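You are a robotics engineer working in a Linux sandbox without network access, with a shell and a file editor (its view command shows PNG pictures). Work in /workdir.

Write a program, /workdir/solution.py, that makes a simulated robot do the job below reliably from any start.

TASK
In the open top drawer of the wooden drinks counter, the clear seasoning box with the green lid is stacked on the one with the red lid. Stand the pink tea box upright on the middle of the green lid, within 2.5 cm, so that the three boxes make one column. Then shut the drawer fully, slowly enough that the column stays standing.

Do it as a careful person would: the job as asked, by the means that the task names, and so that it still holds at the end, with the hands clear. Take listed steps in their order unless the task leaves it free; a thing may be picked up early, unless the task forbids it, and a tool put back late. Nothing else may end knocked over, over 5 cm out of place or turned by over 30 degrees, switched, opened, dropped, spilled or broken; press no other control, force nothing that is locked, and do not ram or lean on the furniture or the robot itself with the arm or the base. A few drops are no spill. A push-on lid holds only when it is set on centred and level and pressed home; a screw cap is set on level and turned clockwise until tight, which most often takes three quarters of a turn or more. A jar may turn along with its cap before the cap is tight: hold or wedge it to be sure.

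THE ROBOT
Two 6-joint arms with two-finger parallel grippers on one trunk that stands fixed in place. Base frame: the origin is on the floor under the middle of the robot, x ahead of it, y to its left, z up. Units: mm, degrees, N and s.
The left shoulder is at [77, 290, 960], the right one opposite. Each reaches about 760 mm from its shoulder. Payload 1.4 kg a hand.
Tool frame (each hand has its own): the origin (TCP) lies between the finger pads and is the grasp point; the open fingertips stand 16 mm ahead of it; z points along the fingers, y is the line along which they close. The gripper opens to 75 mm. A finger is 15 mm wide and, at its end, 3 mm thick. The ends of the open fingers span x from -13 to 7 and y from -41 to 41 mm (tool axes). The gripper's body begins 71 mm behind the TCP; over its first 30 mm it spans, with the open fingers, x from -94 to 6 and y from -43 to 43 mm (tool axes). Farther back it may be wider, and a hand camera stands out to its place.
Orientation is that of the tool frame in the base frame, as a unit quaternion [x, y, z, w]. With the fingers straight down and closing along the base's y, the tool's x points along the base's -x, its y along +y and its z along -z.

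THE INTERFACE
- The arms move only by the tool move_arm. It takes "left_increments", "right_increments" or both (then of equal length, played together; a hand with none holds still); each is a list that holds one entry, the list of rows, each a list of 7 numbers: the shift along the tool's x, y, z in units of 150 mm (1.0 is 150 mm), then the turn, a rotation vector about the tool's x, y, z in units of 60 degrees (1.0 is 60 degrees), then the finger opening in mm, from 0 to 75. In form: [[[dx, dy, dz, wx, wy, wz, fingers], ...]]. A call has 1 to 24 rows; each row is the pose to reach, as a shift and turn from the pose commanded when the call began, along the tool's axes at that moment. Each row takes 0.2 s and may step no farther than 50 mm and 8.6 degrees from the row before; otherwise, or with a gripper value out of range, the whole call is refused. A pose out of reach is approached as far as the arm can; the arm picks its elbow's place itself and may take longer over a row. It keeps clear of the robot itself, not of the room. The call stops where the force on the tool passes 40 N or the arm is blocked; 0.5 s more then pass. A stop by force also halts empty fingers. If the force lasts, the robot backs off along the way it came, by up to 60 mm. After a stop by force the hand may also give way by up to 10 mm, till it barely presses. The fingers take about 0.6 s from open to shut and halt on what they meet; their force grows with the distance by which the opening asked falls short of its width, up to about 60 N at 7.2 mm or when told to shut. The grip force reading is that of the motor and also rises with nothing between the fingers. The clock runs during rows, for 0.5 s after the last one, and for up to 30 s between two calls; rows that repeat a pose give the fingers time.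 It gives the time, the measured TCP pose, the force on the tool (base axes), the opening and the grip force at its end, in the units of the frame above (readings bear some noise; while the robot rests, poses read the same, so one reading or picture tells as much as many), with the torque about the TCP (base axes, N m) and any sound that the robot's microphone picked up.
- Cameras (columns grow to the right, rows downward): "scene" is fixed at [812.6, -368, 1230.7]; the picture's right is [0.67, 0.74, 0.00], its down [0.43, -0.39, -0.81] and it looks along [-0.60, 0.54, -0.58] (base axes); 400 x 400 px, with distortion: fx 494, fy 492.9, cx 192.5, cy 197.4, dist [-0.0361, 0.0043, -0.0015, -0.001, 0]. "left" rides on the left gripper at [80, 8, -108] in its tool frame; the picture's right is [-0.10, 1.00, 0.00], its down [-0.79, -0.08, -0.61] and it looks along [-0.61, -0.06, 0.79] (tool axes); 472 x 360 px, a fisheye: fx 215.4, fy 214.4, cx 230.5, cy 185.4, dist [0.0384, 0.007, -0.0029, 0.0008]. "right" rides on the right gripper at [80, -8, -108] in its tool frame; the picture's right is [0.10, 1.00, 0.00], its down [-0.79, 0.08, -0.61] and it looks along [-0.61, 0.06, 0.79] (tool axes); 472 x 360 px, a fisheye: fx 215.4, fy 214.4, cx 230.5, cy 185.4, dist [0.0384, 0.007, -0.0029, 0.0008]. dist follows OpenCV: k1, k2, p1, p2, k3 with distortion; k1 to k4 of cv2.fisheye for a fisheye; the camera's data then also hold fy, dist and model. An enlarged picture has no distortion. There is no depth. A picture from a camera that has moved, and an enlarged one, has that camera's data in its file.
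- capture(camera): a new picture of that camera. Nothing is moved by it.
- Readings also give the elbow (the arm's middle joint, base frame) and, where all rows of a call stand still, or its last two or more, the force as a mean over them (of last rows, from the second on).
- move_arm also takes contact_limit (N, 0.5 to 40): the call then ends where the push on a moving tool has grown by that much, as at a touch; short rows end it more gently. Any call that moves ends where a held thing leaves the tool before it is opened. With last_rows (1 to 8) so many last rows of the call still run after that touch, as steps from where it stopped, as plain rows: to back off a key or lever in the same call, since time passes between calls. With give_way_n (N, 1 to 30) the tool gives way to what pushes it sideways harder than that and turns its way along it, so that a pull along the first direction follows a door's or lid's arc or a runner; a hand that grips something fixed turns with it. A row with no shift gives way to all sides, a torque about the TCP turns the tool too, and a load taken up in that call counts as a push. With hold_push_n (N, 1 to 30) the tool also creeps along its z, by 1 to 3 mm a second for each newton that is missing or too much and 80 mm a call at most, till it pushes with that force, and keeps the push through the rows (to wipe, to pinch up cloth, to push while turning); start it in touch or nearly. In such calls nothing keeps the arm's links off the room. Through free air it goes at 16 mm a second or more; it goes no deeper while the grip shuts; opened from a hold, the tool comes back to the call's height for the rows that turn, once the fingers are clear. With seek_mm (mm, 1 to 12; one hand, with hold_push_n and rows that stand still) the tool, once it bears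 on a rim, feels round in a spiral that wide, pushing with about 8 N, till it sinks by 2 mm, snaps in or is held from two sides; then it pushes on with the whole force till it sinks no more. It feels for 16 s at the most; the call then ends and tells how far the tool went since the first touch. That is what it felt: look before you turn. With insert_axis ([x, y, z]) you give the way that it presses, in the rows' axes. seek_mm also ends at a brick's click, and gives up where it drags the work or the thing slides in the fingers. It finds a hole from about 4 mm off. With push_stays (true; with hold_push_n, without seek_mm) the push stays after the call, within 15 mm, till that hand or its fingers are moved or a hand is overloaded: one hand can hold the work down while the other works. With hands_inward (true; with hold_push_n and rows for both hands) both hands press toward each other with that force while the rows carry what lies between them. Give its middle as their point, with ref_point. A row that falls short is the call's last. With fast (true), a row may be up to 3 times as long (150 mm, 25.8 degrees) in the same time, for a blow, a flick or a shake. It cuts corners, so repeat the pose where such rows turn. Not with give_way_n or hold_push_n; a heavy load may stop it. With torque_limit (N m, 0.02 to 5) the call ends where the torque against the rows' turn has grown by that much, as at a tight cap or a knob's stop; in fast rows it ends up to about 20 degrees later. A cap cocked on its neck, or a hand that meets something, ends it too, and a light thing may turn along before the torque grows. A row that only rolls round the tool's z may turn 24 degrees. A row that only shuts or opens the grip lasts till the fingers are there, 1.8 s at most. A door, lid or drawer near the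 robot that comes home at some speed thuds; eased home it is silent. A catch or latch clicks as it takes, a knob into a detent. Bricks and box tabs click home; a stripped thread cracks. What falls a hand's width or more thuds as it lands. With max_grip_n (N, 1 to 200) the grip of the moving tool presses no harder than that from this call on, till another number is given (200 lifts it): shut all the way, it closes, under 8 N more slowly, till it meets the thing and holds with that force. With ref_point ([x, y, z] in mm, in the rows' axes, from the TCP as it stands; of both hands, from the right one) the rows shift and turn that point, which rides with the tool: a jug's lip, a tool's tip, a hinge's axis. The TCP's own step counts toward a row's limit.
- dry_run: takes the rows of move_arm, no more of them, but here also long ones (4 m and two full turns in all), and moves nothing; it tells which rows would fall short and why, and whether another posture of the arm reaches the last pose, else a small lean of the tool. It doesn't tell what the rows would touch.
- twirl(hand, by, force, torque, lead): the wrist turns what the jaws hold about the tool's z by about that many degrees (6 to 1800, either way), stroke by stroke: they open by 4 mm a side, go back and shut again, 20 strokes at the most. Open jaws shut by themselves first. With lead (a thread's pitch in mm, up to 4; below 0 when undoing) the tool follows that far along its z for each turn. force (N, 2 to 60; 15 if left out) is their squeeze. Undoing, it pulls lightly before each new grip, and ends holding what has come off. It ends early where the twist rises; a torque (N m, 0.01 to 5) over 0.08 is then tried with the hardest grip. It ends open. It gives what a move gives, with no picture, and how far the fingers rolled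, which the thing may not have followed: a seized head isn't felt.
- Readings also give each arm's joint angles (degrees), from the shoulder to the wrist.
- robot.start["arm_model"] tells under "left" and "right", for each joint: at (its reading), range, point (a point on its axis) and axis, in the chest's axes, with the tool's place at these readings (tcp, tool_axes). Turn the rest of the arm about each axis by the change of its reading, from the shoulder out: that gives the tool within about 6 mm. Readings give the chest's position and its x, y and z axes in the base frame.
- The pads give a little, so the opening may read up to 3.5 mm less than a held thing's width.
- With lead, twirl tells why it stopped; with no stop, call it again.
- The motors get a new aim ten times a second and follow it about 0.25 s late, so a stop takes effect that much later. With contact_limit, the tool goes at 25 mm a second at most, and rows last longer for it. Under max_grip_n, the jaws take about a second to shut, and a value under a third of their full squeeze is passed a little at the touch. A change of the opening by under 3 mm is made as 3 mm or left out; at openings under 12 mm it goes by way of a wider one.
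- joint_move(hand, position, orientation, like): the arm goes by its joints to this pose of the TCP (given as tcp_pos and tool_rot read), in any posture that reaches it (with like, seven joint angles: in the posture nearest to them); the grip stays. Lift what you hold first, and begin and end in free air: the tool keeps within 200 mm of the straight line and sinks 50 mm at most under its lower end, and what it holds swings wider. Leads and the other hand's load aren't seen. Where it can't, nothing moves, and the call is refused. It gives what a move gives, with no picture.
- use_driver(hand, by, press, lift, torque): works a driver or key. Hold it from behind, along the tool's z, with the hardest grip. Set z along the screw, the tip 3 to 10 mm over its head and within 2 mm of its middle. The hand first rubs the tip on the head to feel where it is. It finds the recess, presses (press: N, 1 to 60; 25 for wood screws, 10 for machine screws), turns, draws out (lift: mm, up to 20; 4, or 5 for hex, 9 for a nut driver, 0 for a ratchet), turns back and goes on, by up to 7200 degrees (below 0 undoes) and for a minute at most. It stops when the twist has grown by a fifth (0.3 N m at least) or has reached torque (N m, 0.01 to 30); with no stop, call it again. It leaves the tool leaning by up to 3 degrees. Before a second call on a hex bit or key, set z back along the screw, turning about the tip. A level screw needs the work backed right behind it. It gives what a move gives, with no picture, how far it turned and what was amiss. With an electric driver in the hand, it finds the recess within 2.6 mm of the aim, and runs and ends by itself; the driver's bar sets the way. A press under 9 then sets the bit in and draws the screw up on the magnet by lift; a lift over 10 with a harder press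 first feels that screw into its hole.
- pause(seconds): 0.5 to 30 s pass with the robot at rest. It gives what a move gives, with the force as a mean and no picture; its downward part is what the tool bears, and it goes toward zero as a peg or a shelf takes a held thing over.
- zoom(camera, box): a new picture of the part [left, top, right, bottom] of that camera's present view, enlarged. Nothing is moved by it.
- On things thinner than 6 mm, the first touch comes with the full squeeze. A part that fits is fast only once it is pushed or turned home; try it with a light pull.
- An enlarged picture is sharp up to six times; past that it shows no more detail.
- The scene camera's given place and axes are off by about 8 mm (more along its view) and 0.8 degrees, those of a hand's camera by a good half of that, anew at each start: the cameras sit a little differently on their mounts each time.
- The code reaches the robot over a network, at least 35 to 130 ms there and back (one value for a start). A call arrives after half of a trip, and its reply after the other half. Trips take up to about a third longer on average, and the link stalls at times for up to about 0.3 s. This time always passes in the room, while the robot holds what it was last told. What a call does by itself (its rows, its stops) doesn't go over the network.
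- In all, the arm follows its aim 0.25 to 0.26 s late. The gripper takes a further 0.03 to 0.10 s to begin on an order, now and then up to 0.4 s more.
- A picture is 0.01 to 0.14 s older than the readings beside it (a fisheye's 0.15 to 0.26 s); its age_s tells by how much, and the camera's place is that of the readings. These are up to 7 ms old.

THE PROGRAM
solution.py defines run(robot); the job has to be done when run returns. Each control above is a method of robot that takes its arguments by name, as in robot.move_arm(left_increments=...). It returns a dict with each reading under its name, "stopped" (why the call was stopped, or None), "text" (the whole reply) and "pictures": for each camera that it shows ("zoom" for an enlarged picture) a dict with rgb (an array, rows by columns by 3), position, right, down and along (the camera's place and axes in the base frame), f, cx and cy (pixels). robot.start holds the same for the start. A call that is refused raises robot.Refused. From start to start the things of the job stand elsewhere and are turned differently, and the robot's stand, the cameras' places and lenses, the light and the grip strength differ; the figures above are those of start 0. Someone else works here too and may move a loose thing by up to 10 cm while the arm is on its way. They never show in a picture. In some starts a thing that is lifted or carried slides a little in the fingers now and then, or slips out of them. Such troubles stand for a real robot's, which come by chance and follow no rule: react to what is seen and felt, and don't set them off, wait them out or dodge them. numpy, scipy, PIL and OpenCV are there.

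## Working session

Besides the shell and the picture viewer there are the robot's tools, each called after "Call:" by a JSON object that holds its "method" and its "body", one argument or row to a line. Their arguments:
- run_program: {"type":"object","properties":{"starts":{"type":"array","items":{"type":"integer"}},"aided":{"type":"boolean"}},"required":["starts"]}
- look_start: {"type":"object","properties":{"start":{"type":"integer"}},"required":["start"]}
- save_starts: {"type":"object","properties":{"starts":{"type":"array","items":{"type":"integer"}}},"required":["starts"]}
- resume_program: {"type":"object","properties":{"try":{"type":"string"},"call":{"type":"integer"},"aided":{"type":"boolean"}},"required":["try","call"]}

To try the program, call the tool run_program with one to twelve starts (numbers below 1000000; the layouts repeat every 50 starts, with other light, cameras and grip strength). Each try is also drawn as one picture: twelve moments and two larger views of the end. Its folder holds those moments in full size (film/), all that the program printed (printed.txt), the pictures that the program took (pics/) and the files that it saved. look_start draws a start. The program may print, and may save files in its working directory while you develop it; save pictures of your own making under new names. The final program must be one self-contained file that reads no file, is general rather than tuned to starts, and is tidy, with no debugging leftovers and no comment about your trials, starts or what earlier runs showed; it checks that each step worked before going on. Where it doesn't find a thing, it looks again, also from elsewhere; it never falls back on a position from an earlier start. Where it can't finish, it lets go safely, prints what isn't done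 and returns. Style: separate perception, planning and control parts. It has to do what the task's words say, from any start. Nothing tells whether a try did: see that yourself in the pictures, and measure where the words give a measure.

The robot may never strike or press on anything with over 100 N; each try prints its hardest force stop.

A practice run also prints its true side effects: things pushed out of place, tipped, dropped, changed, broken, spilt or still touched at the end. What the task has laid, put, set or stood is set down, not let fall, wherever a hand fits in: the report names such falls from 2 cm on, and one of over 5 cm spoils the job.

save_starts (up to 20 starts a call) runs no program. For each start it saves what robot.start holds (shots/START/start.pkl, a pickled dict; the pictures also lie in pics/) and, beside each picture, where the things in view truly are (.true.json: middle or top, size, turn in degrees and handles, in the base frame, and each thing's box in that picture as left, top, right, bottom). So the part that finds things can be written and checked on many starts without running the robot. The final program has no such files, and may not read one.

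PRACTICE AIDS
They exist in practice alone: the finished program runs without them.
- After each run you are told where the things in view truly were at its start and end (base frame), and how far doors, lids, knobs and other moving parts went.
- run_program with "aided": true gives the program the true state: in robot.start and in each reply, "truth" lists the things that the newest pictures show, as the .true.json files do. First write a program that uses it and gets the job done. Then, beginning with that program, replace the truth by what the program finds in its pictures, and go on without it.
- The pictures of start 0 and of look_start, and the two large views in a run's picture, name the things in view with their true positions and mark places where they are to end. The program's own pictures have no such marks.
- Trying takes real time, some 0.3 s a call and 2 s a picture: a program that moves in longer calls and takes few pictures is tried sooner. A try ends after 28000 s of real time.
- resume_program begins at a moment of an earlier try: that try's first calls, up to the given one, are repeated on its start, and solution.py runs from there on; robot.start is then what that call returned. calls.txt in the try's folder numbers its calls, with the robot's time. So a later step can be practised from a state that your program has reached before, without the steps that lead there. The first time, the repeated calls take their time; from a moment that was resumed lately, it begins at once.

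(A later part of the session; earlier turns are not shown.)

```bash
cd /workdir; cat src/d_plan.py
```

```text
# ======================================================================================
# Planning (all poses in the drawer frame)
# ======================================================================================

LEAST_ROOM, LEAST_MARGIN = 7.0, 4.0     # from obstacles (mm) and from the joints' ends (degrees)
LEAST_EASE = -0.5                       # where nothing better is to be had; see Space.ease
BERTH = 25.0                            # that the arm gives to things on its way
GRASP_DEPTH = 26.0                      # of the TCP under the top of the tea box
HOVER = GRASP_DEPTH + TIP + 14.0        # of the TCP over its place in the grasp
CARRY = 32.0                            # of the carried box over the lid
DRAG_INSET = 11.0                       # of the dragging fingertip from the edge of the box's top
DRAG_PRESS = 5.5                        # of that fingertip, in N
DRAG_TURN = 0.007                       # of the dragged box, per mm of its way and mm of the fingertip's lever
MOST_SKEW = 30.0                        # of the box against the drawer, beyond which it is worth straightening
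STAND_OFF = 40.0                        # of the fingertips, at the least, from the drawer's front before they push
VIEW_HEIGHT = 885.0                     # of the TCP while its camera looks the drawer over
POOR_DRAG = -2.0                        # merit below which the lower finger, which slips more, is considered too
CHANGE_OF_HANDS = 0.2                   # merit that the other hand has to gain over the one named first


def tool_pose(position, yaw=0.0, lean=0.0, roll=0.0):
    """Fingers down and the camera behind them; lean points them ahead and roll to the left."""
    return pose(position, turn(0, 0, yaw) @ turn(roll, 0, 0) @ turn(0, -lean, 0) @ np.diag([-1.0, 1.0, -1.0]))


def shifted(poses, *shift):
    return pose(shift) @ poses


def difference(goal, start):
    """Shift and rotation vector that lead from one pose to the other."""
    return np.r_[goal[:3, 3] - start[:3, 3], turn_vector(goal[:3, :3] @ start[:3, :3].T)]


def stride(change):
    return max(np.linalg.norm(change[:3]), 4 * np.linalg.norm(change[3:]))


def line(corners, step):
    """Poses along straight lines through the corners, from the first on."""
    poses = [corners[0]]
    for start, goal in zip(corners, corners[1:]):
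        change = difference(goal, start)
        count = max(1, int(np.ceil(stride(change) / step)))
        poses += [nudged(start, change * index / count) for index in range(1, count + 1)]
    return np.array(poses)


class Space:
    """Reach and clearance of one arm in a layout; held is the tea box in the tool frame."""

    def __init__(self, layout, hand, error, gap=OPEN, held=None, ignore=(), least_room=LEAST_ROOM):
        self.frame, self.hand, self.error, self.least_room = layout.frame, hand, error, least_room
        edge = layout.opening - OVERHANG
        blocks = layout.blocks()
        blocks["crockery"] = Block.spanning((edge + 15, edge + 500), (-700, 700), (WORKTOP_TOP, 970))
        blocks["counter"] = Block.spanning((layout.opening - 30, edge + 500), (-700, 700), (0, PANEL_FOOT))
        for side in (-1, 1):
            blocks[f"doors {side}"] = Block.spanning((layout.opening - 35, edge + 500), (side * 200, side * 700),
                                                     (0, WORKTOP_UNDER))
        blocks["handle"] = Block.spanning((-35, 0), (-90, 90), (690, 712))
        blocks["beam"], blocks["trunk"] = (part.moved(inverse(self.frame)) for part in (BEAM, TRUNK))
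        self.blocks = {name: block for name, block in blocks.items() if name not in ignore}
        self.points, self.radii = hand_balls(hand, gap)
        if held is not None:
            points = grid(np.linspace(-1, 1, 7), (-1, 0, 1), (-1, 0, 1)) * held.half
            self.points = np.vstack([self.points, transform(held.pose, points)])
            self.radii = np.r_[self.radii, np.zeros(len(points))]

    def margin(self, tools):
        """Distance of the joints from their ends at each of these poses."""
        return Posture(self.hand, nudged(self.frame @ tools, -self.error)).margin

    def room(self, tools, names=None):
        """Clearance of the arm, from all bodies or from the named ones, at each of these poses."""
        middles, radii = Posture(self.hand, self.frame @ tools).balls()
        points = np.concatenate([self.points @ np.swapaxes(tools[..., :3, :3], -1, -2) + tools[..., None, :3, 3],
                                 transform(inverse(self.frame), middles)], -2)
        radii = np.r_[self.radii, radii]
        return np.min([(self.blocks[name].distance(points) - radii).min(-1) for name in names or self.blocks], 0)

    def reach(self, tools):
        """How easily each row of poses is reached: under 0 it is not, and 1 is with room to spare."""
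        return np.minimum((self.margin(tools).min(-1) - LEAST_MARGIN) / 5, 1)

    def ease(self, tools):
        """The same, with clearance taken into account."""
        ease = self.reach(tools)
        for column in range(tools.shape[1]):
            able = ease >= LEAST_EASE
            if able.any():
                ease[able] = np.minimum(ease[able], (self.room(tools[able, column]) - self.least_room) / 8)
        return ease

    def route(self, start, goal, berth=BERTH):
        """Corners of a short way between two poses that keeps clear, by this berth where it can; or None."""
        ends = np.array([start, goal])
        rooms, least_margin = self.room(ends), min(LEAST_MARGIN, self.margin(ends).min())

        def lack(poses):
            """By how much the poses fall short of the reach and room that are wanted, less so near the ends."""
            from_ends = np.linalg.norm(poses[..., None, :3, 3] - ends[:, :3, 3], axis=-1)
            wanted = np.minimum((rooms + 0.1 * from_ends).min(-1), berth)
            return np.maximum(np.maximum(wanted - self.room(poses), 4 * (least_margin - self.margin(poses))), 0)

        way = line(ends, max(18.0, stride(difference(goal, start)) / 14))
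        if len(way) < 3 or lack(line(ends, 10.0)).max() < 2:
            return ends
        offsets = grid(*[(0, -1, 1)] * 3)
        for step in (45, 45, 30, 20, 13, 8, 5, 3):
            options = np.array([shifted(way[1:-1], *(step * offset)) for offset in offsets]).swapaxes(0, 1)
            way[1:-1] = tautest(start, options, goal, 5 * lack(options) ** 2)
        poses = line(way, 10.0)
        clear = self.room(poses).min() > min(rooms.min(), LEAST_ROOM) - 2.5
        return way if clear and self.margin(poses).min() > min(least_margin, 1) - 1 else None


def tautest(start, options, goal, costs):
    """One pose of each row of options, so that they cost least and make short, even steps from start to goal."""
    def strain(first, second):
        squares = ((first[:, None, :3, 3] - second[:, :3, 3]) ** 2).sum(-1)
        return squares * (1 + squares / 2500)

    totals, choices = strain(start[None], options[0])[0] + costs[0], []
    for before, row, cost in zip(options, options[1:], costs[1:]):
        sums = totals[:, None] + strain(before, row)
        choices.append(sums.argmin(0))
        totals = sums.min(0) + cost
    chosen = [np.argmin(totals + strain(goal[None], options[-1])[0])]
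    for choice in reversed(choices):
        chosen.insert(0, choice[chosen[0]])
    return options[np.arange(len(options)), chosen]


@dataclass
class Plan:
    """A hand and its pose in the tea box's frame: for a grasp, or for a fingertip on the top."""
    hand: str
    tool: np.ndarray
    merit: float
    yaw_on_lid: float = None          # if the box is grasped
    shift: np.ndarray = None          # if it is dragged
    tip: np.ndarray = None            # the point of the tool that drags it


def on_lid(layout, yaw):
    """Pose of the tea box as it is to stand on the lid."""
    return level_pose(*layout.lid[:2], layout.lid[2] + yaw, LID_TOP + TEA_SIZE[2] / 2)


def drawn_back(tools):
    return tools @ pose((0, 0, -HOVER - 10))


def graded(ease):
    """The merit of an ease: much less where reach or room are short, and none where they are too short."""
    return np.where(ease >= LEAST_EASE, ease - 0.8 * (ease < 0), -np.inf)


def plan_pick(layout, errors):
    """The best grasp of the tea box, where it stands, with which a hand also reaches the lid; or None."""
    flips = [flip for flip in (0, 180) if abs(wrap(layout.tea[2] + flip)) < 125]
    ways = grid(flips, range(-30, 46, 3), range(-40, 41, 8))
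    grasps = np.array([tool_pose((along, 0, TEA_SIZE[2] / 2 - GRASP_DEPTH), flip, lean) for flip, lean, along in ways])
    costs = (ways[:, 2] / 36) ** 2 + np.abs(ways[:, 1]) / 150
    taking = layout.blocks()["tea"].pose @ grasps
    taking = np.stack([taking, shifted(taking, 0, 0, HOVER)], 1)
    best = None
    for yaw, (rank, hand) in itertools.product((0, -15, 15), enumerate(errors)):
        space = Space(layout, hand, errors[hand], ignore=("tea",))
        placing = np.array([on_lid(layout, yaw + flip) for flip in ways[:, 0]]) @ grasps
        tools = np.concatenate([taking, np.stack([placing, shifted(placing, 0, 0, CARRY), drawn_back(placing)], 1)], 1)
        cost, to_beat = costs + abs(yaw) / 25 + rank * CHANGE_OF_HANDS, best.merit if best else -np.inf
        hopeful = np.flatnonzero(graded(space.reach(tools)) - cost > to_beat)
        if len(hopeful):
            merits = graded(space.ease(tools[hopeful])) - cost[hopeful]
            if merits.max() > to_beat:
                index = hopeful[merits.argmax()]
                best = Plan(hand, grasps[index], merits.max(), yaw_on_lid=yaw + ways[index, 0])
    return best


def can_lift_out(layout, error, pick):
    """Whether the grasped box has a way up between the drawer's front and the worktop."""
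    box = layout.blocks()["tea"]
    space = Space(replace(layout, tea=None), pick.hand, error, TEA_SIZE[1], Block(inverse(pick.tool), box.half))
    return space.route(shifted(box.pose @ pick.tool, 0, 0, CARRY),
                       shifted(on_lid(layout, pick.yaw_on_lid) @ pick.tool, 0, 0, CARRY)) is not None


def plan_place(layout, hand, error, held, box, here):
    """The tool pose that best stands the held box at this pose or close to it; or None.

    A pose over which the hand hovers already is preferred.
    """
    ways = grid((-8, 0, 8), (-8, 0, 8), range(-24, 25, 8), range(-12, 13, 3))
    tools = np.array([box @ level_pose(*way[:3]) @ pose(axes=turn(0, way[3], 0)) for way in ways]) @ inverse(held.pose)
    ease = Space(layout, hand, error).ease(np.stack([tools, shifted(tools, 0, 0, CARRY), drawn_back(tools)], 1))
    merits = np.where(ease > LEAST_EASE, 2 * np.minimum(ease, 0.5), -np.inf) - np.abs(ways) @ (0.08, 0.12, 0.02, 0.15)
    merits -= [0.06 * min(stride(difference(shifted(tool, 0, 0, CARRY), here)), 20) for tool in tools]
    return tools[merits.argmax()] if np.isfinite(merits.max()) else None


def rolling(held, leans, on_end):
    """Tool poses that roll the held box about its low edge till it stands upright, or on its end.

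    The hand's lean changes from the first of the leans to the second. The box ends up with its middle over the origin.
    """
    box = tool_pose((0, 0, 0), 0, leans[0]) @ held.pose
    tilt = np.degrees(np.arctan2(box[0, 2], box[2, 2]))
    edge = transform(box, held.half * (-np.sign(box[2, 0]), 0, -1))
    whole = 90 * np.sign(tilt) * on_end - tilt
    pivot = turn(0, whole, 0) @ (edge - box[:3, 3]) * (1, 0, 0)
    return np.array([tool_pose(pivot - turn(0, part * whole, 0) @ edge, 0, np.interp(part, (0, 1), leans))
                     for part in np.linspace(0, 1, 6)])


def plan_roll(layout, hand, error, held):
    """Tool poses by which a box that hangs askew is stood on the floor, upright if at all possible; or None."""
    places = grid(range(100, 241, 10), -np.sign(layout.lid[1]) * np.array((45, 60, 75, 90)), (-15, 0, 15))
    frames, leans = np.array([level_pose(*place, FLOOR) for place in places]), grid(*[range(-24, 49, 8)] * 2)
    empty, laden = (Space(layout, hand, error, held=load, ignore=("floor",)) for load in (None, held))
    for on_end in (False, True):
        tools = np.concatenate([frames[:, None] @ rolling(held, pair, on_end) for pair in leans])
        ease = empty.ease(np.concatenate([tools[:, [0, 2, 4, 5]], drawn_back(tools[:, 5:])], 1))
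        able = np.flatnonzero(ease > LEAST_EASE)
        if len(able):
            starts = np.stack([tools[able, 0], shifted(tools[able, 0], 0, 0, CARRY)], 1)
            merits = np.minimum(ease[able], laden.ease(starts))
            if merits.max() > LEAST_EASE:
                costs = ((places[:, 0] - 175) / 70) ** 2 + np.abs(places[:, 2]) / 50 + np.abs(np.diff(leans)) / 200
                return tools[able[np.argmax(merits - costs.ravel()[able])]]
    return None


def good_spots(layout, errors):
    """Rows of u, v and merit for the places beside the stack from which the tea box could be picked.

    They hold for the box as it is turned now or, if that is far askew, as drags will straighten it.
    """
    layout, us, spots = replace(layout, tea_size=TEA_SIZE, tea_foot=FLOOR), np.arange(135, 241, 15), []
    for yaw in (np.clip(layout.tea_skew, -MOST_SKEW, MOST_SKEW), 0.0):
        for v in -np.sign(layout.lid[1]) * np.array((48, 65, 84)):
            picks = [plan_pick(replace(layout, tea=np.array([u, v, yaw])), errors) for u in us]
            merits = np.convolve([pick.merit if pick else -2.5 for pick in picks], (0.25, 0.5, 0.25), "valid")
            spots += [(u, v, merit) for u, merit, pick in zip(us[1:], merits, picks[1:]) if pick]
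        if spots:
            break
    return np.array(spots)


def worth(place, spots):
    """The merit of the best spot near a place, less something for the way to it."""
    return np.max(spots[:, 2] - np.linalg.norm(spots[:, :2] - place[:2], axis=1) / 30)


def drag_goals(layout, spots):
    """(worth, shift) of the straight slides that leave the tea box in a better place, best first."""
    blocks = layout.blocks()
    rim = transform(blocks["tea"].pose, grid(np.linspace(-1, 1, 9), (-1, 0, 1), (0,)) * blocks["tea"].half)

    def room(shift):
        return min(blocks[name].distance(rim + shift).min() for name in ("front", "left wall", "right wall", "stack"))

    shifts = [np.r_[spot[:2] - layout.tea[:2], 0] for spot in spots]
    shifts += [length * turn(0, 0, angle)[:, 0] for angle in range(0, 360, 15) for length in (15, 25, 40, 60)]
    goals = [(worth(layout.tea + shift, spots) - np.linalg.norm(shift) / 250, shift) for shift in shifts
             if np.linalg.norm(shift) > 12 and all(room(part * shift) > min(room(0), 8) - 1 for part in (0.3, 0.6, 1))]
    least = min(worth(layout.tea, spots) + 0.3, spots[:, 2].max() - 0.6)
    return sorted((goal for goal in goals if goal[0] > least), key=lambda goal: -goal[0])


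def touches_on_top(box, upper):
    """Poses of the open hand, rolled aside, with a fingertip on the box's top; the points touched, and the costs.

    It is the tip of the lower finger, or that of the upper one while the lower one hangs beside the box.
    Poses and points are given in the box's frame.
    """
    places = grid(range(-52, 53, 13), np.array((-1, 0, 1)) * (box.half[1] - DRAG_INSET), (box.half[2],))
    body, hand = Block(pose(), box.half), hand_balls("right", OPEN)[0]
    tools, points, costs = [], [], []
    for yaw, lean, roll in grid(range(-105, 106, 15), range(-32, 41, 8), (-27, -20, -11, 11, 20, 27)):
        tool = tool_pose((0, 0, 0), yaw, lean, roll)
        tool = tool @ pose((7 * np.sign(tool[2, 0]), np.sign(roll) * (-OPEN / 2 if upper else OPEN / 2 + 3), -TIP))
        other_finger = transform(tool, hand[(hand[:, 1] * roll < 0) == upper])
        for place in places[body.distance(places[:, None] + other_finger).min(1) > LEAST_ROOM]:
            tools.append(shifted(tool, *place))
            points.append(place)
            costs.append((place[0] / 70) ** 2 + (lean / 70) ** 2 + abs(yaw) / 100 + 0.6 * (abs(roll) != 20)
                         + 0.3 * (roll * place[1] <= 0))
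    return np.array(tools), np.array(points), np.array(costs)


def steadiness(box, points, shift):
    """How many times as hard the box could be pulled, at these points of its top, before it tips."""
    way = shift[:2] @ box.pose[:2, :2] / np.linalg.norm(shift) + 1e-9
    ahead = box.half[:2] - np.sign(way) * points[:, :2]
    upright = DRAG_PRESS * ahead + TEA_WEIGHT * box.half[:2]
    tipping = FLOOR_FRICTION * (DRAG_PRESS + TEA_WEIGHT) * 2 * box.half[2] * np.abs(way)
    return np.where(ahead > 8 + 20 * np.abs(way), upright / tipping, 0).min(1)


def skew_after(layout, points, shift):
    """How far the tea box stands askew once it has been dragged by this shift at each of these points of its top."""
    way = shift @ turn(0, 0, layout.tea[2])
    return wrap(layout.tea_skew + DRAG_TURN * np.cross(points, way)[:, 2], 180)


def plan_drag(layout, errors, spots, failures, upper, least_ease=0.0):
    """The best way to slide the tea box toward the spots by the upper or the lower fingertip on its top, or None.

    The hand is not readily leant as it was in drags that have failed.
    """
    box = layout.blocks()["tea"]
    touches, points, costs = touches_on_top(box, upper)
    for failure in failures:
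        costs += np.linalg.norm(touches[:, 2, :3] - failure.tool[2, :3], axis=1) < 0.05
    starts, goals, best = box.pose @ touches, drag_goals(layout, spots), None
    for rank, hand in enumerate(errors):
        space = Space(layout, hand, errors[hand], ignore=("tea",))
        ease = space.ease(np.stack([starts, shifted(starts, 0, 0, 30)], 1))
        for value, shift in goals:
            steady, to_beat = steadiness(box, points, shift), best.merit if best else -np.inf
            gain = (value - costs + np.minimum(steady - 1.6, 0) - (skew_after(layout, points, shift) / 25) ** 2
                    - rank * CHANGE_OF_HANDS)
            hopeful = np.flatnonzero((ease >= least_ease) & (steady > 1.3) & (ease + gain > to_beat))
            if len(hopeful):
                ends = shifted(starts[hopeful], *(1.2 * shift))
                both = np.minimum(ease[hopeful], space.ease(np.stack([ends, shifted(ends, 0, 0, 30)], 1)))
                merits = np.where(both >= least_ease, both + gain[hopeful], -np.inf)
                if merits.max() > to_beat:
                    index = hopeful[merits.argmax()]
                    best = Plan(hand, touches[index], merits.max(), shift=shift,
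                                tip=transform(inverse(touches[index]), points[index]))
    return best


def plan_step(layout, errors, spots, failures):
    """What to do with the tea box next: to pick it or, from where that is awkward, to drag it; or None."""
    pick = plan_pick(layout, errors)
    if pick and not can_lift_out(layout, errors[pick.hand], pick):
        pick = None
    if layout.tea_on_lid or not len(spots):
        return pick
    too_skew = max(abs(layout.tea_skew) - MOST_SKEW, 0)
    if pick and max(pick.merit + 0.9, worth(layout.tea, spots) + 0.3 - too_skew / 30) > spots[:, 2].max():
        return pick
    drag = plan_drag(layout, errors, spots, failures, upper=True)
    if drag is None or drag.merit < POOR_DRAG:
        drags = (drag, plan_drag(layout, errors, spots, failures, upper=False))
        drag = max(filter(None, drags), key=lambda plan: plan.merit, default=None)
    return drag or pick or plan_drag(layout, errors, spots, failures, upper=False, least_ease=LEAST_EASE)


def plan_view(layout, hand, error, near=(125, 20)):
    """A pose over the drawer from which this hand's camera sees into it."""
    ways = grid(range(35, 176, 15), range(-70, 111, 15), (-30, -15, 0), (0, 8, 16, 24))
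    tools = np.array([tool_pose((u, v, VIEW_HEIGHT), yaw, lean) for u, v, yaw, lean in ways])
    costs = (((ways - (*near, 0, 0)) / (60, 60, 40, 25)) ** 2).sum(1)
    return tools[np.argmax(4 * Space(layout, hand, error, least_room=35).ease(tools[:, None]) - costs)]


@dataclass
class Push:
    """A hand and its poses, with the shut fingertips on the drawer's front, before and after it is shut."""
    hand: str
    first: np.ndarray
    last: np.ndarray
    length: float

    def at(self, depth):
        part = np.clip(depth / max(self.length, 1), 0, 1)
        between = nudged(self.first, part * difference(self.last, self.first))
        return shifted(between, depth - part * self.length, 0, 0)


def plan_push(layout, errors, failures):
    """The push that shuts the drawer with the most room and reach to spare, unlike those that have failed; or None."""
    aims = grid(range(-45, 46, 15), range(10, 91, 10))
    drawer, best = ("panel", "handle", "front", "left wall", "right wall", "floor", "lid", "stack", "tea"), None
    for hand in SHOULDERS:
        before = Space(layout, hand, errors[hand], gap=0)
        behind = Space(layout, hand, errors[hand], gap=0, ignore=drawer, least_room=20)
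        for v, z, spin in itertools.product(range(-135, 136, 45), (660, 745), (0, -90, 90, 180)):
            tools = np.array([tool_pose((0, v, z), *aim) @ pose((0, 0, -TIP), turn(0, 0, spin)) for aim in aims])
            lever = np.linalg.norm((tools[:, :3, :3] @ ((0, 0, TIP) - WRIST))[:, 1:], axis=1)
            firsts = before.ease(np.stack([shifted(tools, -back, 0, 0) for back in (16, STAND_OFF)], 1))
            lasts = np.minimum(behind.ease(shifted(tools, layout.opening, 0, 0)[:, None]),
                               behind.reach(shifted(tools, layout.opening + 20, 0, 0)[:, None]))
            lasts[before.room(shifted(tools, -16, 0, 0), ("panel", "handle")) < LEAST_ROOM] = -1
            firsts, lasts = (np.where(ease >= 0, ease - lever / 80, -np.inf) for ease in (firsts, lasts))
            firsts += np.minimum(before.room(shifted(tools, -STAND_OFF, 0, 0)), 30) / 20
            for failure in failures:
                firsts -= (failure.hand == hand) * (1 + (tools[:, :3, 0] @ failure.first[:3, 0] > 0.7))
            merits = firsts[:, None] + lasts - np.linalg.norm(aims[:, None] - aims, axis=-1) / 100 - abs(v) / 500
            first, last = np.unravel_index(merits.argmax(), merits.shape)
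            if merits[first, last] > (best[0] if best else -np.inf):
                ends = [tools[first], shifted(tools[last], layout.opening, 0, 0)]
                if behind.ease(line(ends, 40)[None])[0] >= 0:
                    best = (merits[first, last], Push(hand, *ends, layout.opening))


def plan_stand_off(space, push):
    """The pose with the most room from which the hand can go straight into the push."""
    tools = np.array([push.at(-STAND_OFF - extra) for extra in (0, 10, 20, 30)])
    return tools[np.argmax(np.where(space.reach(tools[:, None]) > 0.5, space.room(tools), -np.inf))]
```

```bash
cd /workdir; cat src/e_control.py src/f_job.py
```

```text
# ======================================================================================
# Control
# ======================================================================================

ROW_TIME, MOST_ROWS, LONGEST_ROW = 0.2, 24, 34.0        # of a call to move_arm
GRIP_FORCE = 16.0                                       # in N: holds the tea box and doesn't dent it
PARKED = {"left": tool_pose((235, 310, 1000)), "right": tool_pose((235, -310, 1000))}
LOOKOUTS = [tool_pose((x, y, 1010), yaw, 10)             # of the right hand, in the search for the drawer
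            for x, y, yaw in ((420, -120, 20), (480, -30, 40), (380, 30, 0), (450, -220, -25))]


class Arm:
    """One arm, moved by its true poses in the base frame.

    error leads from the readings to those poses, and doubt is how far off it may have got since the last look.
    """

    def __init__(self, robot, hand):
        self.robot, self.hand = robot, hand
        self.take(robot.start)
        self.command, self.opening, self.held = self.read, OPEN, None
        self.error, self.doubt = np.zeros(6), 30.0
        picture = robot.start["pictures"][hand]
        self.given_mount = inverse(self.read) @ View(picture).pose
        mount = find_mount(picture, self.read)
        self.mount = self.given_mount if mount is None else mount

    def take(self, reply):
        self.read = pose(reply[self.hand + "_tcp_pos"], Rotation.from_quat(reply[self.hand + "_tool_rot"]).as_matrix())
        self.gap, self.force = reply[self.hand + "_finger_gap"], np.array(reply[self.hand + "_wrist_force"])

    @property
    def pose(self):
        return nudged(self.read, self.error)

    @property
    def lag(self):
        return difference(self.read, self.command)

    @property
    def grips_tea(self):
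        return self.opening == 0 and -8 < self.gap - TEA_SIZE[1] < 5

    def view(self, picture=None):
        """A picture of the hand's camera, new unless one is given."""
        view = View(picture or self.robot.capture(camera=self.hand)["pictures"][self.hand])
        view.mask_hand(self.mount, self.gap)
        self.read = view.pose @ inverse(self.given_mount)
        return view

    def play(self, aims, **options):
        """Command these poses of the readings, a row for each and more where they lie far apart."""
        aims = line([self.command, *aims], LONGEST_ROW)[1:]
        for first in range(0, len(aims), MOST_ROWS):
            part, before, lag = aims[first:first + MOST_ROWS], self.read, self.lag
            steps = inverse(self.command) @ part
            rows = [[*(step[:3, 3] / 150).tolist(), *(turn_vector(step[:3, :3]) / 60).tolist(), float(self.opening)]
                    for step in steps]
            reply = self.robot.move_arm(**{self.hand + "_increments": [rows]}, **options)
            self.take(reply)
            self.command = part[-1]
            self.doubt = min(self.doubt + 0.04 * stride(difference(self.read, before)), max(self.doubt, 18))
            if reply["stopped"]:
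                self.command = self.read
                raise Stop(reply["stopped"])
            if "out of reach" in reply["text"]:
                self.command = nudged(self.read, -lag)
                raise Setback("a pose was out of reach")
            if self.held is not None and not self.grips_tea:
                raise Setback("the tea box has left the fingers")

    def aim(self, goal, way, force=(0, 0, 0), tip=(0, 0, 0)):
        """The command that brings the tool, going this way, to a true pose where its tip pushes with a force."""
        if self.held is not None:
            force, tip = (0, 0, TEA_WEIGHT), self.held.pose[:3, 3]
        goal = nudged(goal, -self.error)
        return Posture(self.hand, goal).overshoot(way, np.array(force), transform(goal, tip)) @ goal

    def follow(self, corners, speed):
        """Go through these true poses in free air."""
        poses = line([self.pose, *corners], speed * ROW_TIME)
        aims = [self.aim(goal, difference(goal, start)) for start, goal in zip(poses, poses[1:])]
        self.play([self.aim(poses[0], difference(poses[1], poses[0])), *aims, aims[-1]])

    def recalibrate(self, goal):
        """Mend the record of the command, which a stop may have spoilt, after a free move to this pose."""
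        miss = difference(goal, self.pose)
        if stride(miss) > 10:
            self.command = nudged(self.command, -miss)

    def advance(self, goal, speed):
        """Go to a true pose with the command as far ahead of the tool as it is now."""
        aims = line([self.command, nudged(goal, -self.error - self.lag)], speed * ROW_TIME)
        self.play([*aims[1:], aims[-1]])

    def line_up(self, goal):
        """Creep down to a near pose till the fingers straddle it; not back up, where friction makes steps unsure."""
        for _ in range(5):
            goal = shifted(goal, 0, 0, min(self.pose[2, 3] - goal[2, 3], 0))
            miss = difference(goal, self.pose)
            if abs(miss[:3] @ goal[:3, 1]) < 1.5 and stride(miss) < 6:
                return
            self.advance(goal, 40)

    def press_along(self, goals, forces, tip=(0, 0, 0)):
        """Take the tip through true poses, a row for each, while it pushes with these forces."""
        way = difference(goals[-1], goals[0])
        self.play([self.aim(goal, way, force, tip) for goal, force in zip(goals, forces)])

    def lower(self, goal):
        """Lower the held box toward a true pose until something bears it; whether something did."""
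        self.follow([shifted(goal, 0, 0, 16)], 50)
        stalls = 0
        for _ in range(10):
            height = self.pose[2, 3] - goal[2, 3]
            self.advance(shifted(goal, 0, 0, height - 7), 25)
            stalls = stalls + 1 if self.pose[2, 3] - goal[2, 3] > height - 2.5 else 0
            if stalls > (height > 7) + (height > 12):
                return True
        return False

    def grip(self, opening):
        self.opening, self.held = opening, None
        self.play([self.command] * 6, max_grip_n=GRIP_FORCE)


# ======================================================================================
# The job
# ======================================================================================

MOST_ROUNDS = 28                  # of looking, planning and acting on the tea box
WELL_CENTRED = 12.0               # the tea box's greatest distance from the middle of the lid
DRAG_STEP = 12.0                  # between two checks that the dragged box comes along
DRAG_SLIP = 1.1                   # way of the dragging fingertip over that of the box
ROLL_PRESS = 3.5                  # in N: keeps the edge of a rolling box from sliding
PUSH_SPEED = 45.0                 # of the drawer, in mm per second
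PUSH_DOUBT = 35.0                 # how far the fingertips may be from where they are reckoned, once the hand is level
CREEP_STEP = 1.6                  # of the drawer, wherever its stop may be
RUNNING_FORCE, JAM_FORCE = 12.0, 30.0     # in N: what moves a drawer if that can't be felt, and what is too much
FIRM_PUSH = 4.0                   # in N, beyond the force that moves the drawer
HOME_PUSH = 11.5                  # the root sum square of such excess over stalled steps, at its stop


class Job:
    """The steps of the job, and what is known so far of the arms and the layout."""

    def __init__(self, robot):
        self.robot = robot
        self.arms = {hand: Arm(robot, hand) for hand in SHOULDERS}
        self.arm, self.layout, self.taken_from = self.arms["right"], None, None
        self.spots, self.spot_grounds, self.failed_drags, self.tried_pushes = None, None, [], []

    @property
    def errors(self):
        """The error of each arm's readings, with the working hand first."""
        return {arm.hand: arm.error for arm in (self.arm, *self.arms.values())}

    @property
    def here(self):
        """Pose of the working hand in the drawer frame."""
        return inverse(self.layout.frame) @ self.arm.pose

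    def space(self, **options):
        return Space(self.layout, self.arm.hand, self.arm.error, self.arm.gap, self.arm.held, **options)

    def scene_view(self):
        return View(self.robot.capture(camera="scene")["pictures"]["scene"])

    # ---------------------------------------------------------------------------- looking

    def find_things(self):
        """Find the drawer, best by the scene camera; failing that by a hand's, from one place after another."""
        found = []
        for hand, arm in self.arms.items():
            found.append(find_drawer(arm.view(self.robot.start["pictures"][hand]), arm.pose @ arm.mount, (2, 1.5)))
            arm.follow([PARKED[hand]], 200)
        view = self.scene_view()
        found.append(find_drawer(view, view.pose, (6, 0.6), [layout.drawer for layout in found if layout]))
        self.layout = next((layout for layout in reversed(found) if layout), None)
        for lookout in LOOKOUTS:
            if self.layout is None:
                self.arm.follow([lookout], 150)
                self.layout = find_drawer(self.arm.view(), self.arm.pose @ self.arm.mount, (2, 1.5))
        if self.layout is None:
            raise Trouble("the drawer with the green lid was not found")

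    def look(self, afresh=False):
        """Bring the layout and the working arm's error up to date; whether the picture allowed it."""
        arm = self.arm
        view = arm.view()
        if arm.held is not None:
            panel = seen_from(arm.pose @ arm.mount, self.layout)["panel"]
            arm.held = find_held(view, arm.mount, arm.held, panel) or arm.held
            view.mask_block(arm.held.moved(inverse(arm.mount)))
        found = track(view, arm.pose @ arm.mount, self.layout, arm.doubt, afresh)
        if found:
            camera, self.layout = found
            arm.error, arm.doubt = difference(camera @ inverse(arm.mount), arm.read), 3.0
        return bool(found)

    def survey(self):
        """Look the drawer over from above, from several places if need be."""
        for near in ((125, 20), (125, 90), (170, -40), (60, 20)):
            self.move(plan_view(self.layout, self.arm.hand, self.arm.error, near))
            if self.look(afresh=True) and self.layout.tea is not None:
                return
        raise Trouble("the tea box was not found in the drawer")

    # ----------------------------------------------------------------------------- moving

    def way_to(self, goal, berth=BERTH):
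        way = self.space().route(self.here, goal, berth)
        if way is None:
            raise Setback("no clear way for the hand")
        return way

    def move(self, goal, speed=130, berth=BERTH):
        """Go to a pose in the open."""
        self.arm.follow(self.layout.frame @ np.array(self.way_to(goal, berth)[1:]), speed)
        self.arm.recalibrate(self.layout.frame @ goal)

    def work_with(self, hand):
        if self.arm.hand != hand and stride(difference(self.arm.pose, PARKED[self.arm.hand])) > 50:
            self.move(inverse(self.layout.frame) @ PARKED[self.arm.hand], 200)
        self.arm = self.arms[hand]

    def travel(self, goal):
        """Go to the pose that goal() gives, and look again wherever the room gets tight."""
        for _ in range(10):
            poses = line(self.way_to(goal()), 10.0)
            gone = 10.0 * np.arange(len(poses))
            tight = (self.space().room(poses) < self.arm.doubt + 0.08 * gone) & (gone > 50)
            count = tight.argmax() if tight.any() else len(poses)
            self.arm.follow(self.layout.frame @ poses[count - 1:0:-2][::-1], 110)
            if stride(difference(poses[count - 1], self.here)) > 22:
                raise Setback("something held the hand up")
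            self.look()
            if count == len(poses) and stride(difference(goal(), poses[-1])) < 12:
                return
        raise Setback("the hand did not get to its place")

    def hover(self, tool, height):
        """Bring the hand to this height over a pose that is given in the tea box's frame."""
        planned = self.layout.tea

        def above(extra):
            if self.layout.tea is None or np.linalg.norm(wrap(self.layout.tea - planned, 180)) > 12:
                raise Setback("the tea box has been moved")
            if abs(self.layout.tea[2] - planned[2]) > 90:
                self.layout.tea[2] = planned[2] + wrap(self.layout.tea[2] - planned[2], 180)
            return shifted(self.layout.blocks()["tea"].pose @ tool, 0, 0, height + extra)

        self.travel(lambda: above(30))
        self.arm.follow([self.layout.frame @ above(8)], 60)
        self.look()
        self.arm.line_up(self.layout.frame @ above(0))
        return above(-height)

    # ----------------------------------------------------------------------- the tea box

    def pick(self, plan):
        """Grasp the tea box and lift it clear of what it stood on."""
        arm = self.arm
        grasp = self.layout.frame @ self.hover(plan.tool, HOVER - 6)
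        arm.advance(grasp, 45)
        if 4 < arm.pose[2, 3] - grasp[2, 3] < 22:
            arm.advance(grasp, 30)
        if arm.pose[2, 3] - grasp[2, 3] < 12:
            arm.grip(0)
        if not arm.grips_tea:
            arm.grip(OPEN)
            arm.follow([shifted(grasp, 0, 0, HOVER)], 60)
            raise Setback("the fingers did not get hold of the tea box")
        box = self.layout.blocks()["tea"]
        arm.held, self.taken_from = Block(inverse(plan.tool), box.half), box.pose
        self.layout = replace(self.layout, tea=None)
        arm.follow([shifted(grasp, 0, 0, 35)], 60)
        self.look()

    def placing(self, box):
        tool = plan_place(self.layout, self.arm.hand, self.arm.error, self.arm.held, box, self.here)
        if tool is None:
            raise Setback("the place for the tea box is out of reach with this grasp")
        return tool

    def carry_to_lid(self, plan):
        """Raise the held box beside the stack, take it across and stand it on the lid."""
        def target():
            return on_lid(self.layout, plan.yaw_on_lid)

        aside = self.here[1, 3] - self.layout.lid[1]
        beside = shifted(self.placing(target()), 0, aside, CARRY)
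        if abs(aside) > 60 and self.space().ease(beside[None, None])[0] >= 0:
            self.travel(lambda: beside)
        self.set_down(target, LID_TOP)

    def set_down(self, target, foot):
        """Stand the held box at the pose that target() gives, let go of it and draw the hand back."""
        arm = self.arm
        self.travel(lambda: shifted(self.placing(target()), 0, 0, CARRY))
        if not arm.lower(self.layout.frame @ self.placing(target())):
            raise Setback("nothing bore the tea box where it was to stand")
        box = self.here @ arm.held.pose
        arm.grip(OPEN)
        self.layout = replace(self.layout, tea=np.r_[box[:2, 3], np.degrees(np.arctan2(box[1, 0], box[0, 0]))],
                              tea_foot=foot)
        arm.follow([drawn_back(arm.pose)], 60)

    def roll_down(self):
        """Set a box that has swung between the fingers on its low edge, and roll it on until it stands."""
        arm, frame, down = self.arm, self.layout.frame, np.array((0, 0, -ROLL_PRESS))
        tools = plan_roll(self.layout, arm.hand, arm.error, arm.held)
        if tools is None:
            raise Trouble("the tea box hangs askew and cannot be put down")
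        self.travel(lambda: shifted(tools[0], 0, 0, CARRY))
        if not arm.lower(frame @ tools[0]):
            raise Setback("nothing bore the tea box where it was to stand")
        arm.held = None
        arm.press_along(frame @ line([*tools, tools[-1]], 7), itertools.repeat(down))
        arm.press_along([arm.pose] * 4, np.linspace(down, 0 * down, 4))
        arm.grip(OPEN)
        arm.follow([drawn_back(arm.pose)], 60)

    def free_hand(self):
        """After a setback, put the tea box down if it is still held, and open the fingers."""
        arm = self.arm
        if arm.held is not None:
            arm.take(self.robot.pause(seconds=1.0))
        if arm.held is not None and arm.grips_tea:
            self.look()
            if plan_place(self.layout, arm.hand, arm.error, arm.held, self.taken_from, self.here) is None:
                self.roll_down()
            else:
                self.set_down(lambda: self.taken_from, self.layout.tea_foot)
        elif arm.opening != OPEN:
            arm.grip(OPEN)

    def drag(self, plan):
        """Slide the tea box over the drawer's floor by a fingertip on its top, as long as it comes along."""
        arm, frame = self.arm, self.layout.frame
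        touch = self.hover(plan.tool, 7)
        tip, down = plan.tip, np.array((0, 0, -DRAG_PRESS))
        pull = frame[:3, :3] @ plan.shift * FLOOR_FRICTION * (DRAG_PRESS + TEA_WEIGHT) / np.linalg.norm(plan.shift)
        stations = frame @ line([touch, shifted(touch, *(DRAG_SLIP * plan.shift))], DRAG_STEP)
        self.failed_drags.append(plan)
        arm.advance(stations[0], 25)
        first = transform(self.here, tip)
        arm.press_along([stations[0]] * 6, np.linspace(0 * down, down + pull / 2, 6), tip)
        for start, goal in zip(stations, stations[1:]):
            gone = transform(self.here, tip) - first
            if abs(transform(self.here, tip)[2] - transform(touch, tip)[2]) > 8:
                break
            if np.linalg.norm(gone) > 10 and stays_behind(arm.view(), arm.pose @ arm.mount, self.layout, gone):
                break
            arm.press_along(line([start, goal], 5), itertools.repeat(down + pull), tip)
        else:
            self.failed_drags.pop()
            self.layout = replace(self.layout, tea=self.layout.tea + plan.shift)
        arm.press_along([arm.pose] * 4, np.linspace(down, 0 * down, 4), tip)
        arm.follow([shifted(arm.pose, 0, 0, 30)], 60)

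    def next_step(self, keep_hand=False):
        """Plan what to do with the tea box; the good spots are worked out anew if their grounds have changed."""
        grounds = np.r_[self.layout.lid[:2] / 6, np.clip(self.layout.tea_skew, -MOST_SKEW, MOST_SKEW) / 5,
                        self.arms["left"].error[3:], self.arms["right"].error[3:]]
        if self.spots is None or np.abs(grounds - self.spot_grounds).max() > 1.2:
            self.spots, self.spot_grounds = good_spots(self.layout, self.errors), grounds
        plan = keep_hand and plan_step(self.layout, {self.arm.hand: self.arm.error}, self.spots, self.failed_drags)
        return plan or plan_step(self.layout, self.errors, self.spots, self.failed_drags)

    def column_stands(self):
        return self.layout.tea_on_lid and np.linalg.norm((self.layout.tea - self.layout.lid)[:2]) < WELL_CENTRED

    def build_column(self):
        plan = self.layout.tea is not None and self.next_step()
        self.work_with(plan.hand if plan else "right")
        hand_changed = False
        for rounds_left in range(MOST_ROUNDS, -1, -1):
            try:
                self.free_hand()
                self.survey()
                if self.column_stands():
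                    return
                if not rounds_left:
                    break
                if self.layout.tea_size != TEA_SIZE:
                    raise Trouble("the tea box has fallen over")
                plan = self.next_step(keep_hand=hand_changed)
                if plan is None:
                    raise Trouble("no hand can get at the tea box")
                hand_changed = plan.hand != self.arm.hand
                if hand_changed:
                    self.work_with(plan.hand)
                elif plan.shift is not None:
                    self.drag(plan)
                else:
                    self.pick(plan)
                    self.carry_to_lid(plan)
            except Setback as setback:
                print(f"Trying again: {setback}.")
        raise Trouble("the tea box did not come to stand on the lid")

    # ------------------------------------------------------------------------ the drawer

    @property
    def tip_depth(self):
        return transform(self.here, (0, 0, TIP))[0]

    @property
    def push_force(self):
        return -self.arm.force @ self.layout.frame[:3, 0]

    def run_drawer_in(self, push):
        """Push the drawer till it is nearly shut; the force with which it runs."""
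        forces = []
        for _ in range(25):
            step = min(push.length - PUSH_DOUBT - 5 - self.tip_depth, 40)
            if step < 5:
                return np.median(forces[-4:]) if len(forces) > 1 else RUNNING_FORCE
            self.arm.advance(self.layout.frame @ push.at(self.tip_depth + step), PUSH_SPEED)
            forces.append(self.push_force)
            if self.push_force > JAM_FORCE:
                break
        raise Setback("the drawer does not run in")

    def creep_to_stop(self, push, running_force):
        """Ease the drawer on, a small step at a time, till it bears against something; how deep that is."""
        resistance = 0.0
        for _ in range(120):
            before = self.tip_depth
            step = CREEP_STEP * (0.6 if self.push_force > running_force + FIRM_PUSH else 1)
            try:
                self.arm.play([shifted(self.arm.command, *(part * step * self.layout.frame[:3, 0]))
                               for part in (0.25, 0.5, 0.75, 1, 1)])
            except Stop:
                return before
            excess = self.push_force - running_force
            stalled = excess > FIRM_PUSH and self.tip_depth - before < 0.7 * step
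            resistance = np.hypot(resistance, excess) if stalled else 0.0
            if resistance > HOME_PUSH or (excess > 2 * FIRM_PUSH and self.push_force > JAM_FORCE):
                return self.tip_depth
            if self.tip_depth > push.length + PUSH_DOUBT + 15:
                break
        raise Trouble("the drawer's stop was not felt")

    def push_drawer(self):
        """Push the drawer's front with the shut fingers until the drawer bears against its stop."""
        push = plan_push(self.layout, self.errors, self.tried_pushes)
        if push is None:
            raise Trouble("no hand can push the drawer all the way")
        self.tried_pushes.append(push)
        self.work_with(push.hand)
        arm, frame, depth = self.arm, self.layout.frame, 0.0
        if arm.doubt > 20:
            self.move(plan_view(self.layout, arm.hand, arm.error))
            self.look()
        arm.grip(0)
        self.move(plan_stand_off(self.space(), push), berth=BERTH + PUSH_DOUBT)
        try:
            arm.advance(frame @ push.at(-20), PUSH_SPEED)
            depth = self.creep_to_stop(push, self.run_drawer_in(push))
        finally:
            depth = np.clip(max(depth, self.tip_depth), 0, push.length)
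            self.layout = self.layout.pushed_in(depth)
            arm.follow([frame @ push.at(depth - 90)], 80)
        if self.layout.opening > PUSH_DOUBT:
            raise Setback(f"the drawer stopped {self.layout.opening:.0f} mm short of shut")

    def shut_drawer(self):
        for _ in range(3):
            try:
                return self.push_drawer()
            except Setback as setback:
                print(f"Trying again: {setback}.")
        raise Trouble("the drawer could not be pushed home")

    def withdraw(self):
        """Let go of whatever is held, and take the working hand out of the way."""
        if self.layout is not None:
            self.free_hand()
            self.move(inverse(self.layout.frame) @ PARKED[self.arm.hand], 170)


def run(robot):
    job = Job(robot)
    steps = {"finding the drawer": job.find_things,
             "standing the tea box on the green lid": job.build_column,
             "shutting the drawer": job.shut_drawer}
    try:
        for name in list(steps):
            steps[name]()
            del steps[name]
    except (Trouble, robot.Refused) as trouble:
        print(f"Not done: {', '.join(steps)} ({trouble}).")
    try:
        job.withdraw()
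    except (Trouble, robot.Refused) as trouble:
        print(f"The hand could not be drawn back all the way: {trouble}.")
```

```bash
cd /workdir; cat devhooks.py dev2.py g3.py show.sh sum.sh brief.sh; ls runs | tail -30
```

```text
# ---- dev hooks ----
import pickle as _pk, time as _time
np.set_printoptions(suppress=True, precision=1, linewidth=200)
_LOG=[]
class _Wrap:
    def __init__(s,r): s._r=r; s.start=r.start; s.Refused=r.Refused; _LOG.append(('start',{},r.start)); s.n=0
    def __getattr__(s,k):
        f=getattr(s._r,k)
        def g(**kw):
            r=f(**kw); s.n+=1; _LOG.append((k,kw,r))
            if k=='move_arm':
                for h in('left','right'):
                    if h+'_increments' in kw:
                        rows=kw[h+'_increments'][0]
                        print('   #%d t%.1f %s rows %d d %s'%(s.n,r['t'],h,len(rows),np.array(rows[-1][:3])*150),'at',r[h+'_tcp_pos'],'F',r[h+'_wrist_force'],'gap',r[h+'_finger_gap'],r[h+'_grasp_force'],{a:b for a,b in kw.items() if 'incr' not in a} or '',r['stopped'] or '',
                              [l for l in r['text'].split('\n') if not l.startswith(('t:','left_','right_','chest','left joints','right joints','truth'))and l] or '')
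            return r
        return g
def _draw(view,blocks,s=2):
    im=cv2.resize(np.ascontiguousarray(view.rgb[...,::-1]),None,fx=s,fy=s,interpolation=cv2.INTER_CUBIC)
    o=Outline(view,blocks)
    if o.points:
        off=o.search(3)
        for p,f in zip(o.pixels,off):
            cv2.circle(im,tuple(((p+.5)*s).astype(int).tolist()),1,(255,255,0) if abs(f)<2 else (0,0,255),-1)
    return im
def _truth(name='lotus tea box'):
    for k,kw,r in _LOG[::-1]:
        t=r.get('truth')
        if t:
            for x in (t['things'] if isinstance(t,dict) else t):
                if x['name']==name: return x

_TF=[None]
def _tf():
    d=_truth('top drawer of the drinks counter')
    if d and _TF[0] is None:
        u=-np.array(d['axis']);u/=np.linalg.norm(u);H=np.array(d['handles'][0])+27.4*u
        _TF[0]=level_pose(H[0],H[1],np.degrees(np.arctan2(u[1],u[0])))
    return _TF[0]
_DBG={}
def _patch():
    g=globals()
    r0=g['refine']
    def refine(view,camera,layout,*a,**k):
        o=r0(view,camera,layout,*a,**k);_DBG['last']=(view,o);return o
    g['refine']=refine
    l0=Job.look
    def look(s,*a,**k):
        d0=s.arm.doubt;st=dict(layout=dict(vars(s.layout)),error=s.arm.error.copy(),doubt=d0,held=None if s.arm.held is None else s.arm.held.pose,gap=s.arm.gap,mount=s.arm.mount,given=s.arm.given_mount,hand=s.arm.hand,a=a,k=k)
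        ok=l0(s,*a,**k);view,(cam,L,fit)=_DBG['last'];t=_truth();L=s.layout;_LOG.append(('look',{},st))
        tf=_tf()
        print('LOOK #%d'%s.robot.n,'ok' if ok else 'FAIL','d%.0f'%d0,'err',s.arm.error,'at',s.here[:3,3],'lid',L.lid,'op%.0f'%L.opening,'tea',L.tea,L.tea_foot,L.tea_size if L.tea_size!=TEA_SIZE else '',
              'TRUE',t and tf is not None and (transform(inverse(tf),t['centre']),round(wrap(t['yaw']-np.degrees(np.arctan2(tf[1,0],tf[0,0])),180)),t.get('tilt')),' '.join('%s%.2f/%d'%(k[:2],fit.support(k),fit.due[k]) for k in fit.due),
              '' if s.arm.held is None else ('HELD',s.arm.held.pose[:3,3],'box',(s.here@s.arm.held.pose)[:3,3],turn_vector((s.here@s.arm.held.pose)[:3,:3])))
        im=_draw(view,seen_from(cam,L))
        if s.arm.held is not None:
            b=s.arm.held.moved(inverse(s.arm.mount))
            for p in view.pixels(b.corners()): cv2.circle(im,tuple(((p+.5)*2).astype(int).tolist()),4,(0,255,255),1)
        cv2.imwrite('o_%03d.png'%s.robot.n,im)
        return ok
    Job.look=look
    for name in ('plan_step','plan_push'):
        def mk(f,name):
            def w(*a,**k):
                t0=_time.time();o=f(*a,**k)
                if isinstance(o,Plan):print('PLAN',o.hand,'m%.1f'%o.merit,'z',o.tool[:3,2]*10,'x',o.tool[:3,0]*10,'p',o.tool[:3,3],'shift',o.shift,'%.1fs'%(_time.time()-t0))
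                else:print('PLAN',name,o and (o.hand,[(t[:3,2]*10,t[:3,3]) for t in (o.first,o.last)]))
                return o
            return w
        g[name]=mk(g[name],name)
    sb=g['stays_behind']
    def stays_behind(view,camera,layout,shift):
        o=sb(view,camera,layout,shift);f=[refine(view, camera, replace(layout, tea=layout.tea + (*(part * shift[:2]), 0)), (2, 1), thing_spread=1)[2].support('tea') for part in (0,1)]
        print('FOLLOW gone',shift,'%.2f %.2f'%tuple(f),o);return o
    g['stays_behind']=stays_behind
    pf=Job.push_force.fget
    def push_force(s):
        if getattr(s,'_n',0)!=s.robot.n: s._n=s.robot.n;print("push", round(s.tip_depth, 1), "F", s.arm.force @ s.layout.frame[:3, :3])
        return pf(s)
    Job.push_force=property(push_force)
    f0=Job.find_things
    def ft(s):
        f0(s);tf=_tf();print('FOUND',s.layout,'TRUE',tf is not None and tf[:2,3])
    Job.find_things=ft
_patch()
_run=run
def run(robot):
    import sys,traceback
    robot=_Wrap(robot);out=sys.stdout;sys.stdout=open('dev.txt','w')
    try:_run(robot)
    except Exception:traceback.print_exc(file=sys.stdout);print('Not done: CRASH')
    finally:
        _pk.dump(_LOG,open('log.pkl','wb'));sys.stdout.close();sys.stdout=out
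        print(''.join(l[:110]+'\n' for l in open('dev.txt').read().split('\n') if l.startswith(('Not done','Trying')))[-500:])
import pickle,sys,numpy as np,time
from sol import *
np.set_printoptions(suppress=True,precision=1,linewidth=200)
def state(run,n):
    L=pickle.load(open('runs/%s/log.pkl'%run,'rb'));c=0;err={};lay=None
    for i,(k,kw,r) in enumerate(L):
        if k=='look':
            if c>n: lay=Layout(**r['layout']);err[r['hand']]=r['error'];break
            if r['doubt']<6 or r['hand'] not in err or True: err[r['hand']]=r['error']
        elif k!='start': c+=1
    return lay,err
if __name__=='__main__':
    lay,err=state('032_start42',165)
    print(lay,err)
    errs={'right':err['right'],'left':err['left']}
    sp=good_spots(lay,errs);print(sp)
    for yaw in(-45,-30,-22,-15,-8,0,8,15,30):
        print('yaw',yaw)
        for v in(48,65,84,100):
            row=[]
            for u in range(150,256,15):
                l=replace(lay,tea=np.array([u,v,yaw],float));p=plan_pick(l,errs)
                row.append('  .   ' if p is None else '%s%4.1f%s'%(p.hand[0],p.merit,' ' if can_lift_out(l,errs[p.hand],p) else 'x'))
            print('  v%3d'%v,' '.join(row))
# usage: show.sh run [grep pattern]
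sed 's/np.float64//g; s/array//g; s/  */ /g; s/\[ /[/g; s/ \]/]/g' runs/$1/dev.txt | grep -E "${2:-.}" | cut -c1-${3:-260}
for r in runs/$1*; do r=$(basename $r); echo "== $r"; sh show.sh $r "^push|limit at|PLAN|Trying|Not done|FAIL" 120 | awk '{ if ($1=="push") printf "%s(%s) ", $2, $(NF-2); else if ($1=="PLAN") printf "[%s %s %s] ", $2,$3,($0 ~ /shift None/ ? "pick":"") ; else if ($1=="LOOK") printf "F%s ",$2; else print substr($0,1,110) }' | tr -d '[' ; echo; done
sh show.sh $1 "PLAN|Trying|Not done|^LOOK.* at \[[0-9. -]* 8[789][0-9]\.|FOLLOW.*True|limit at" 400 | sed -E 's/ lid \[[^]]*\]//; s/ (pa|le)[01].*//; s/ at \[[^]]*\]//; s/ ok d[0-9]+//; s/ 574.0//; s/, 611.\]\)/]/' | cut -c1-${2:-140}
030_start51
030_start53
030_start55
030_start59
030_start63
030_start65
030_start69
030_start72
030_start73
030_start76
031_start35
031_start36
031_start37
031_start38
031_start39
031_start40
031_start41
031_start42
031_start43
031_start44
032_start40
032_start42
033_start142
033_start42
033_start87
033_start90
033_start91
033_start92
034_start142
034_start92
```

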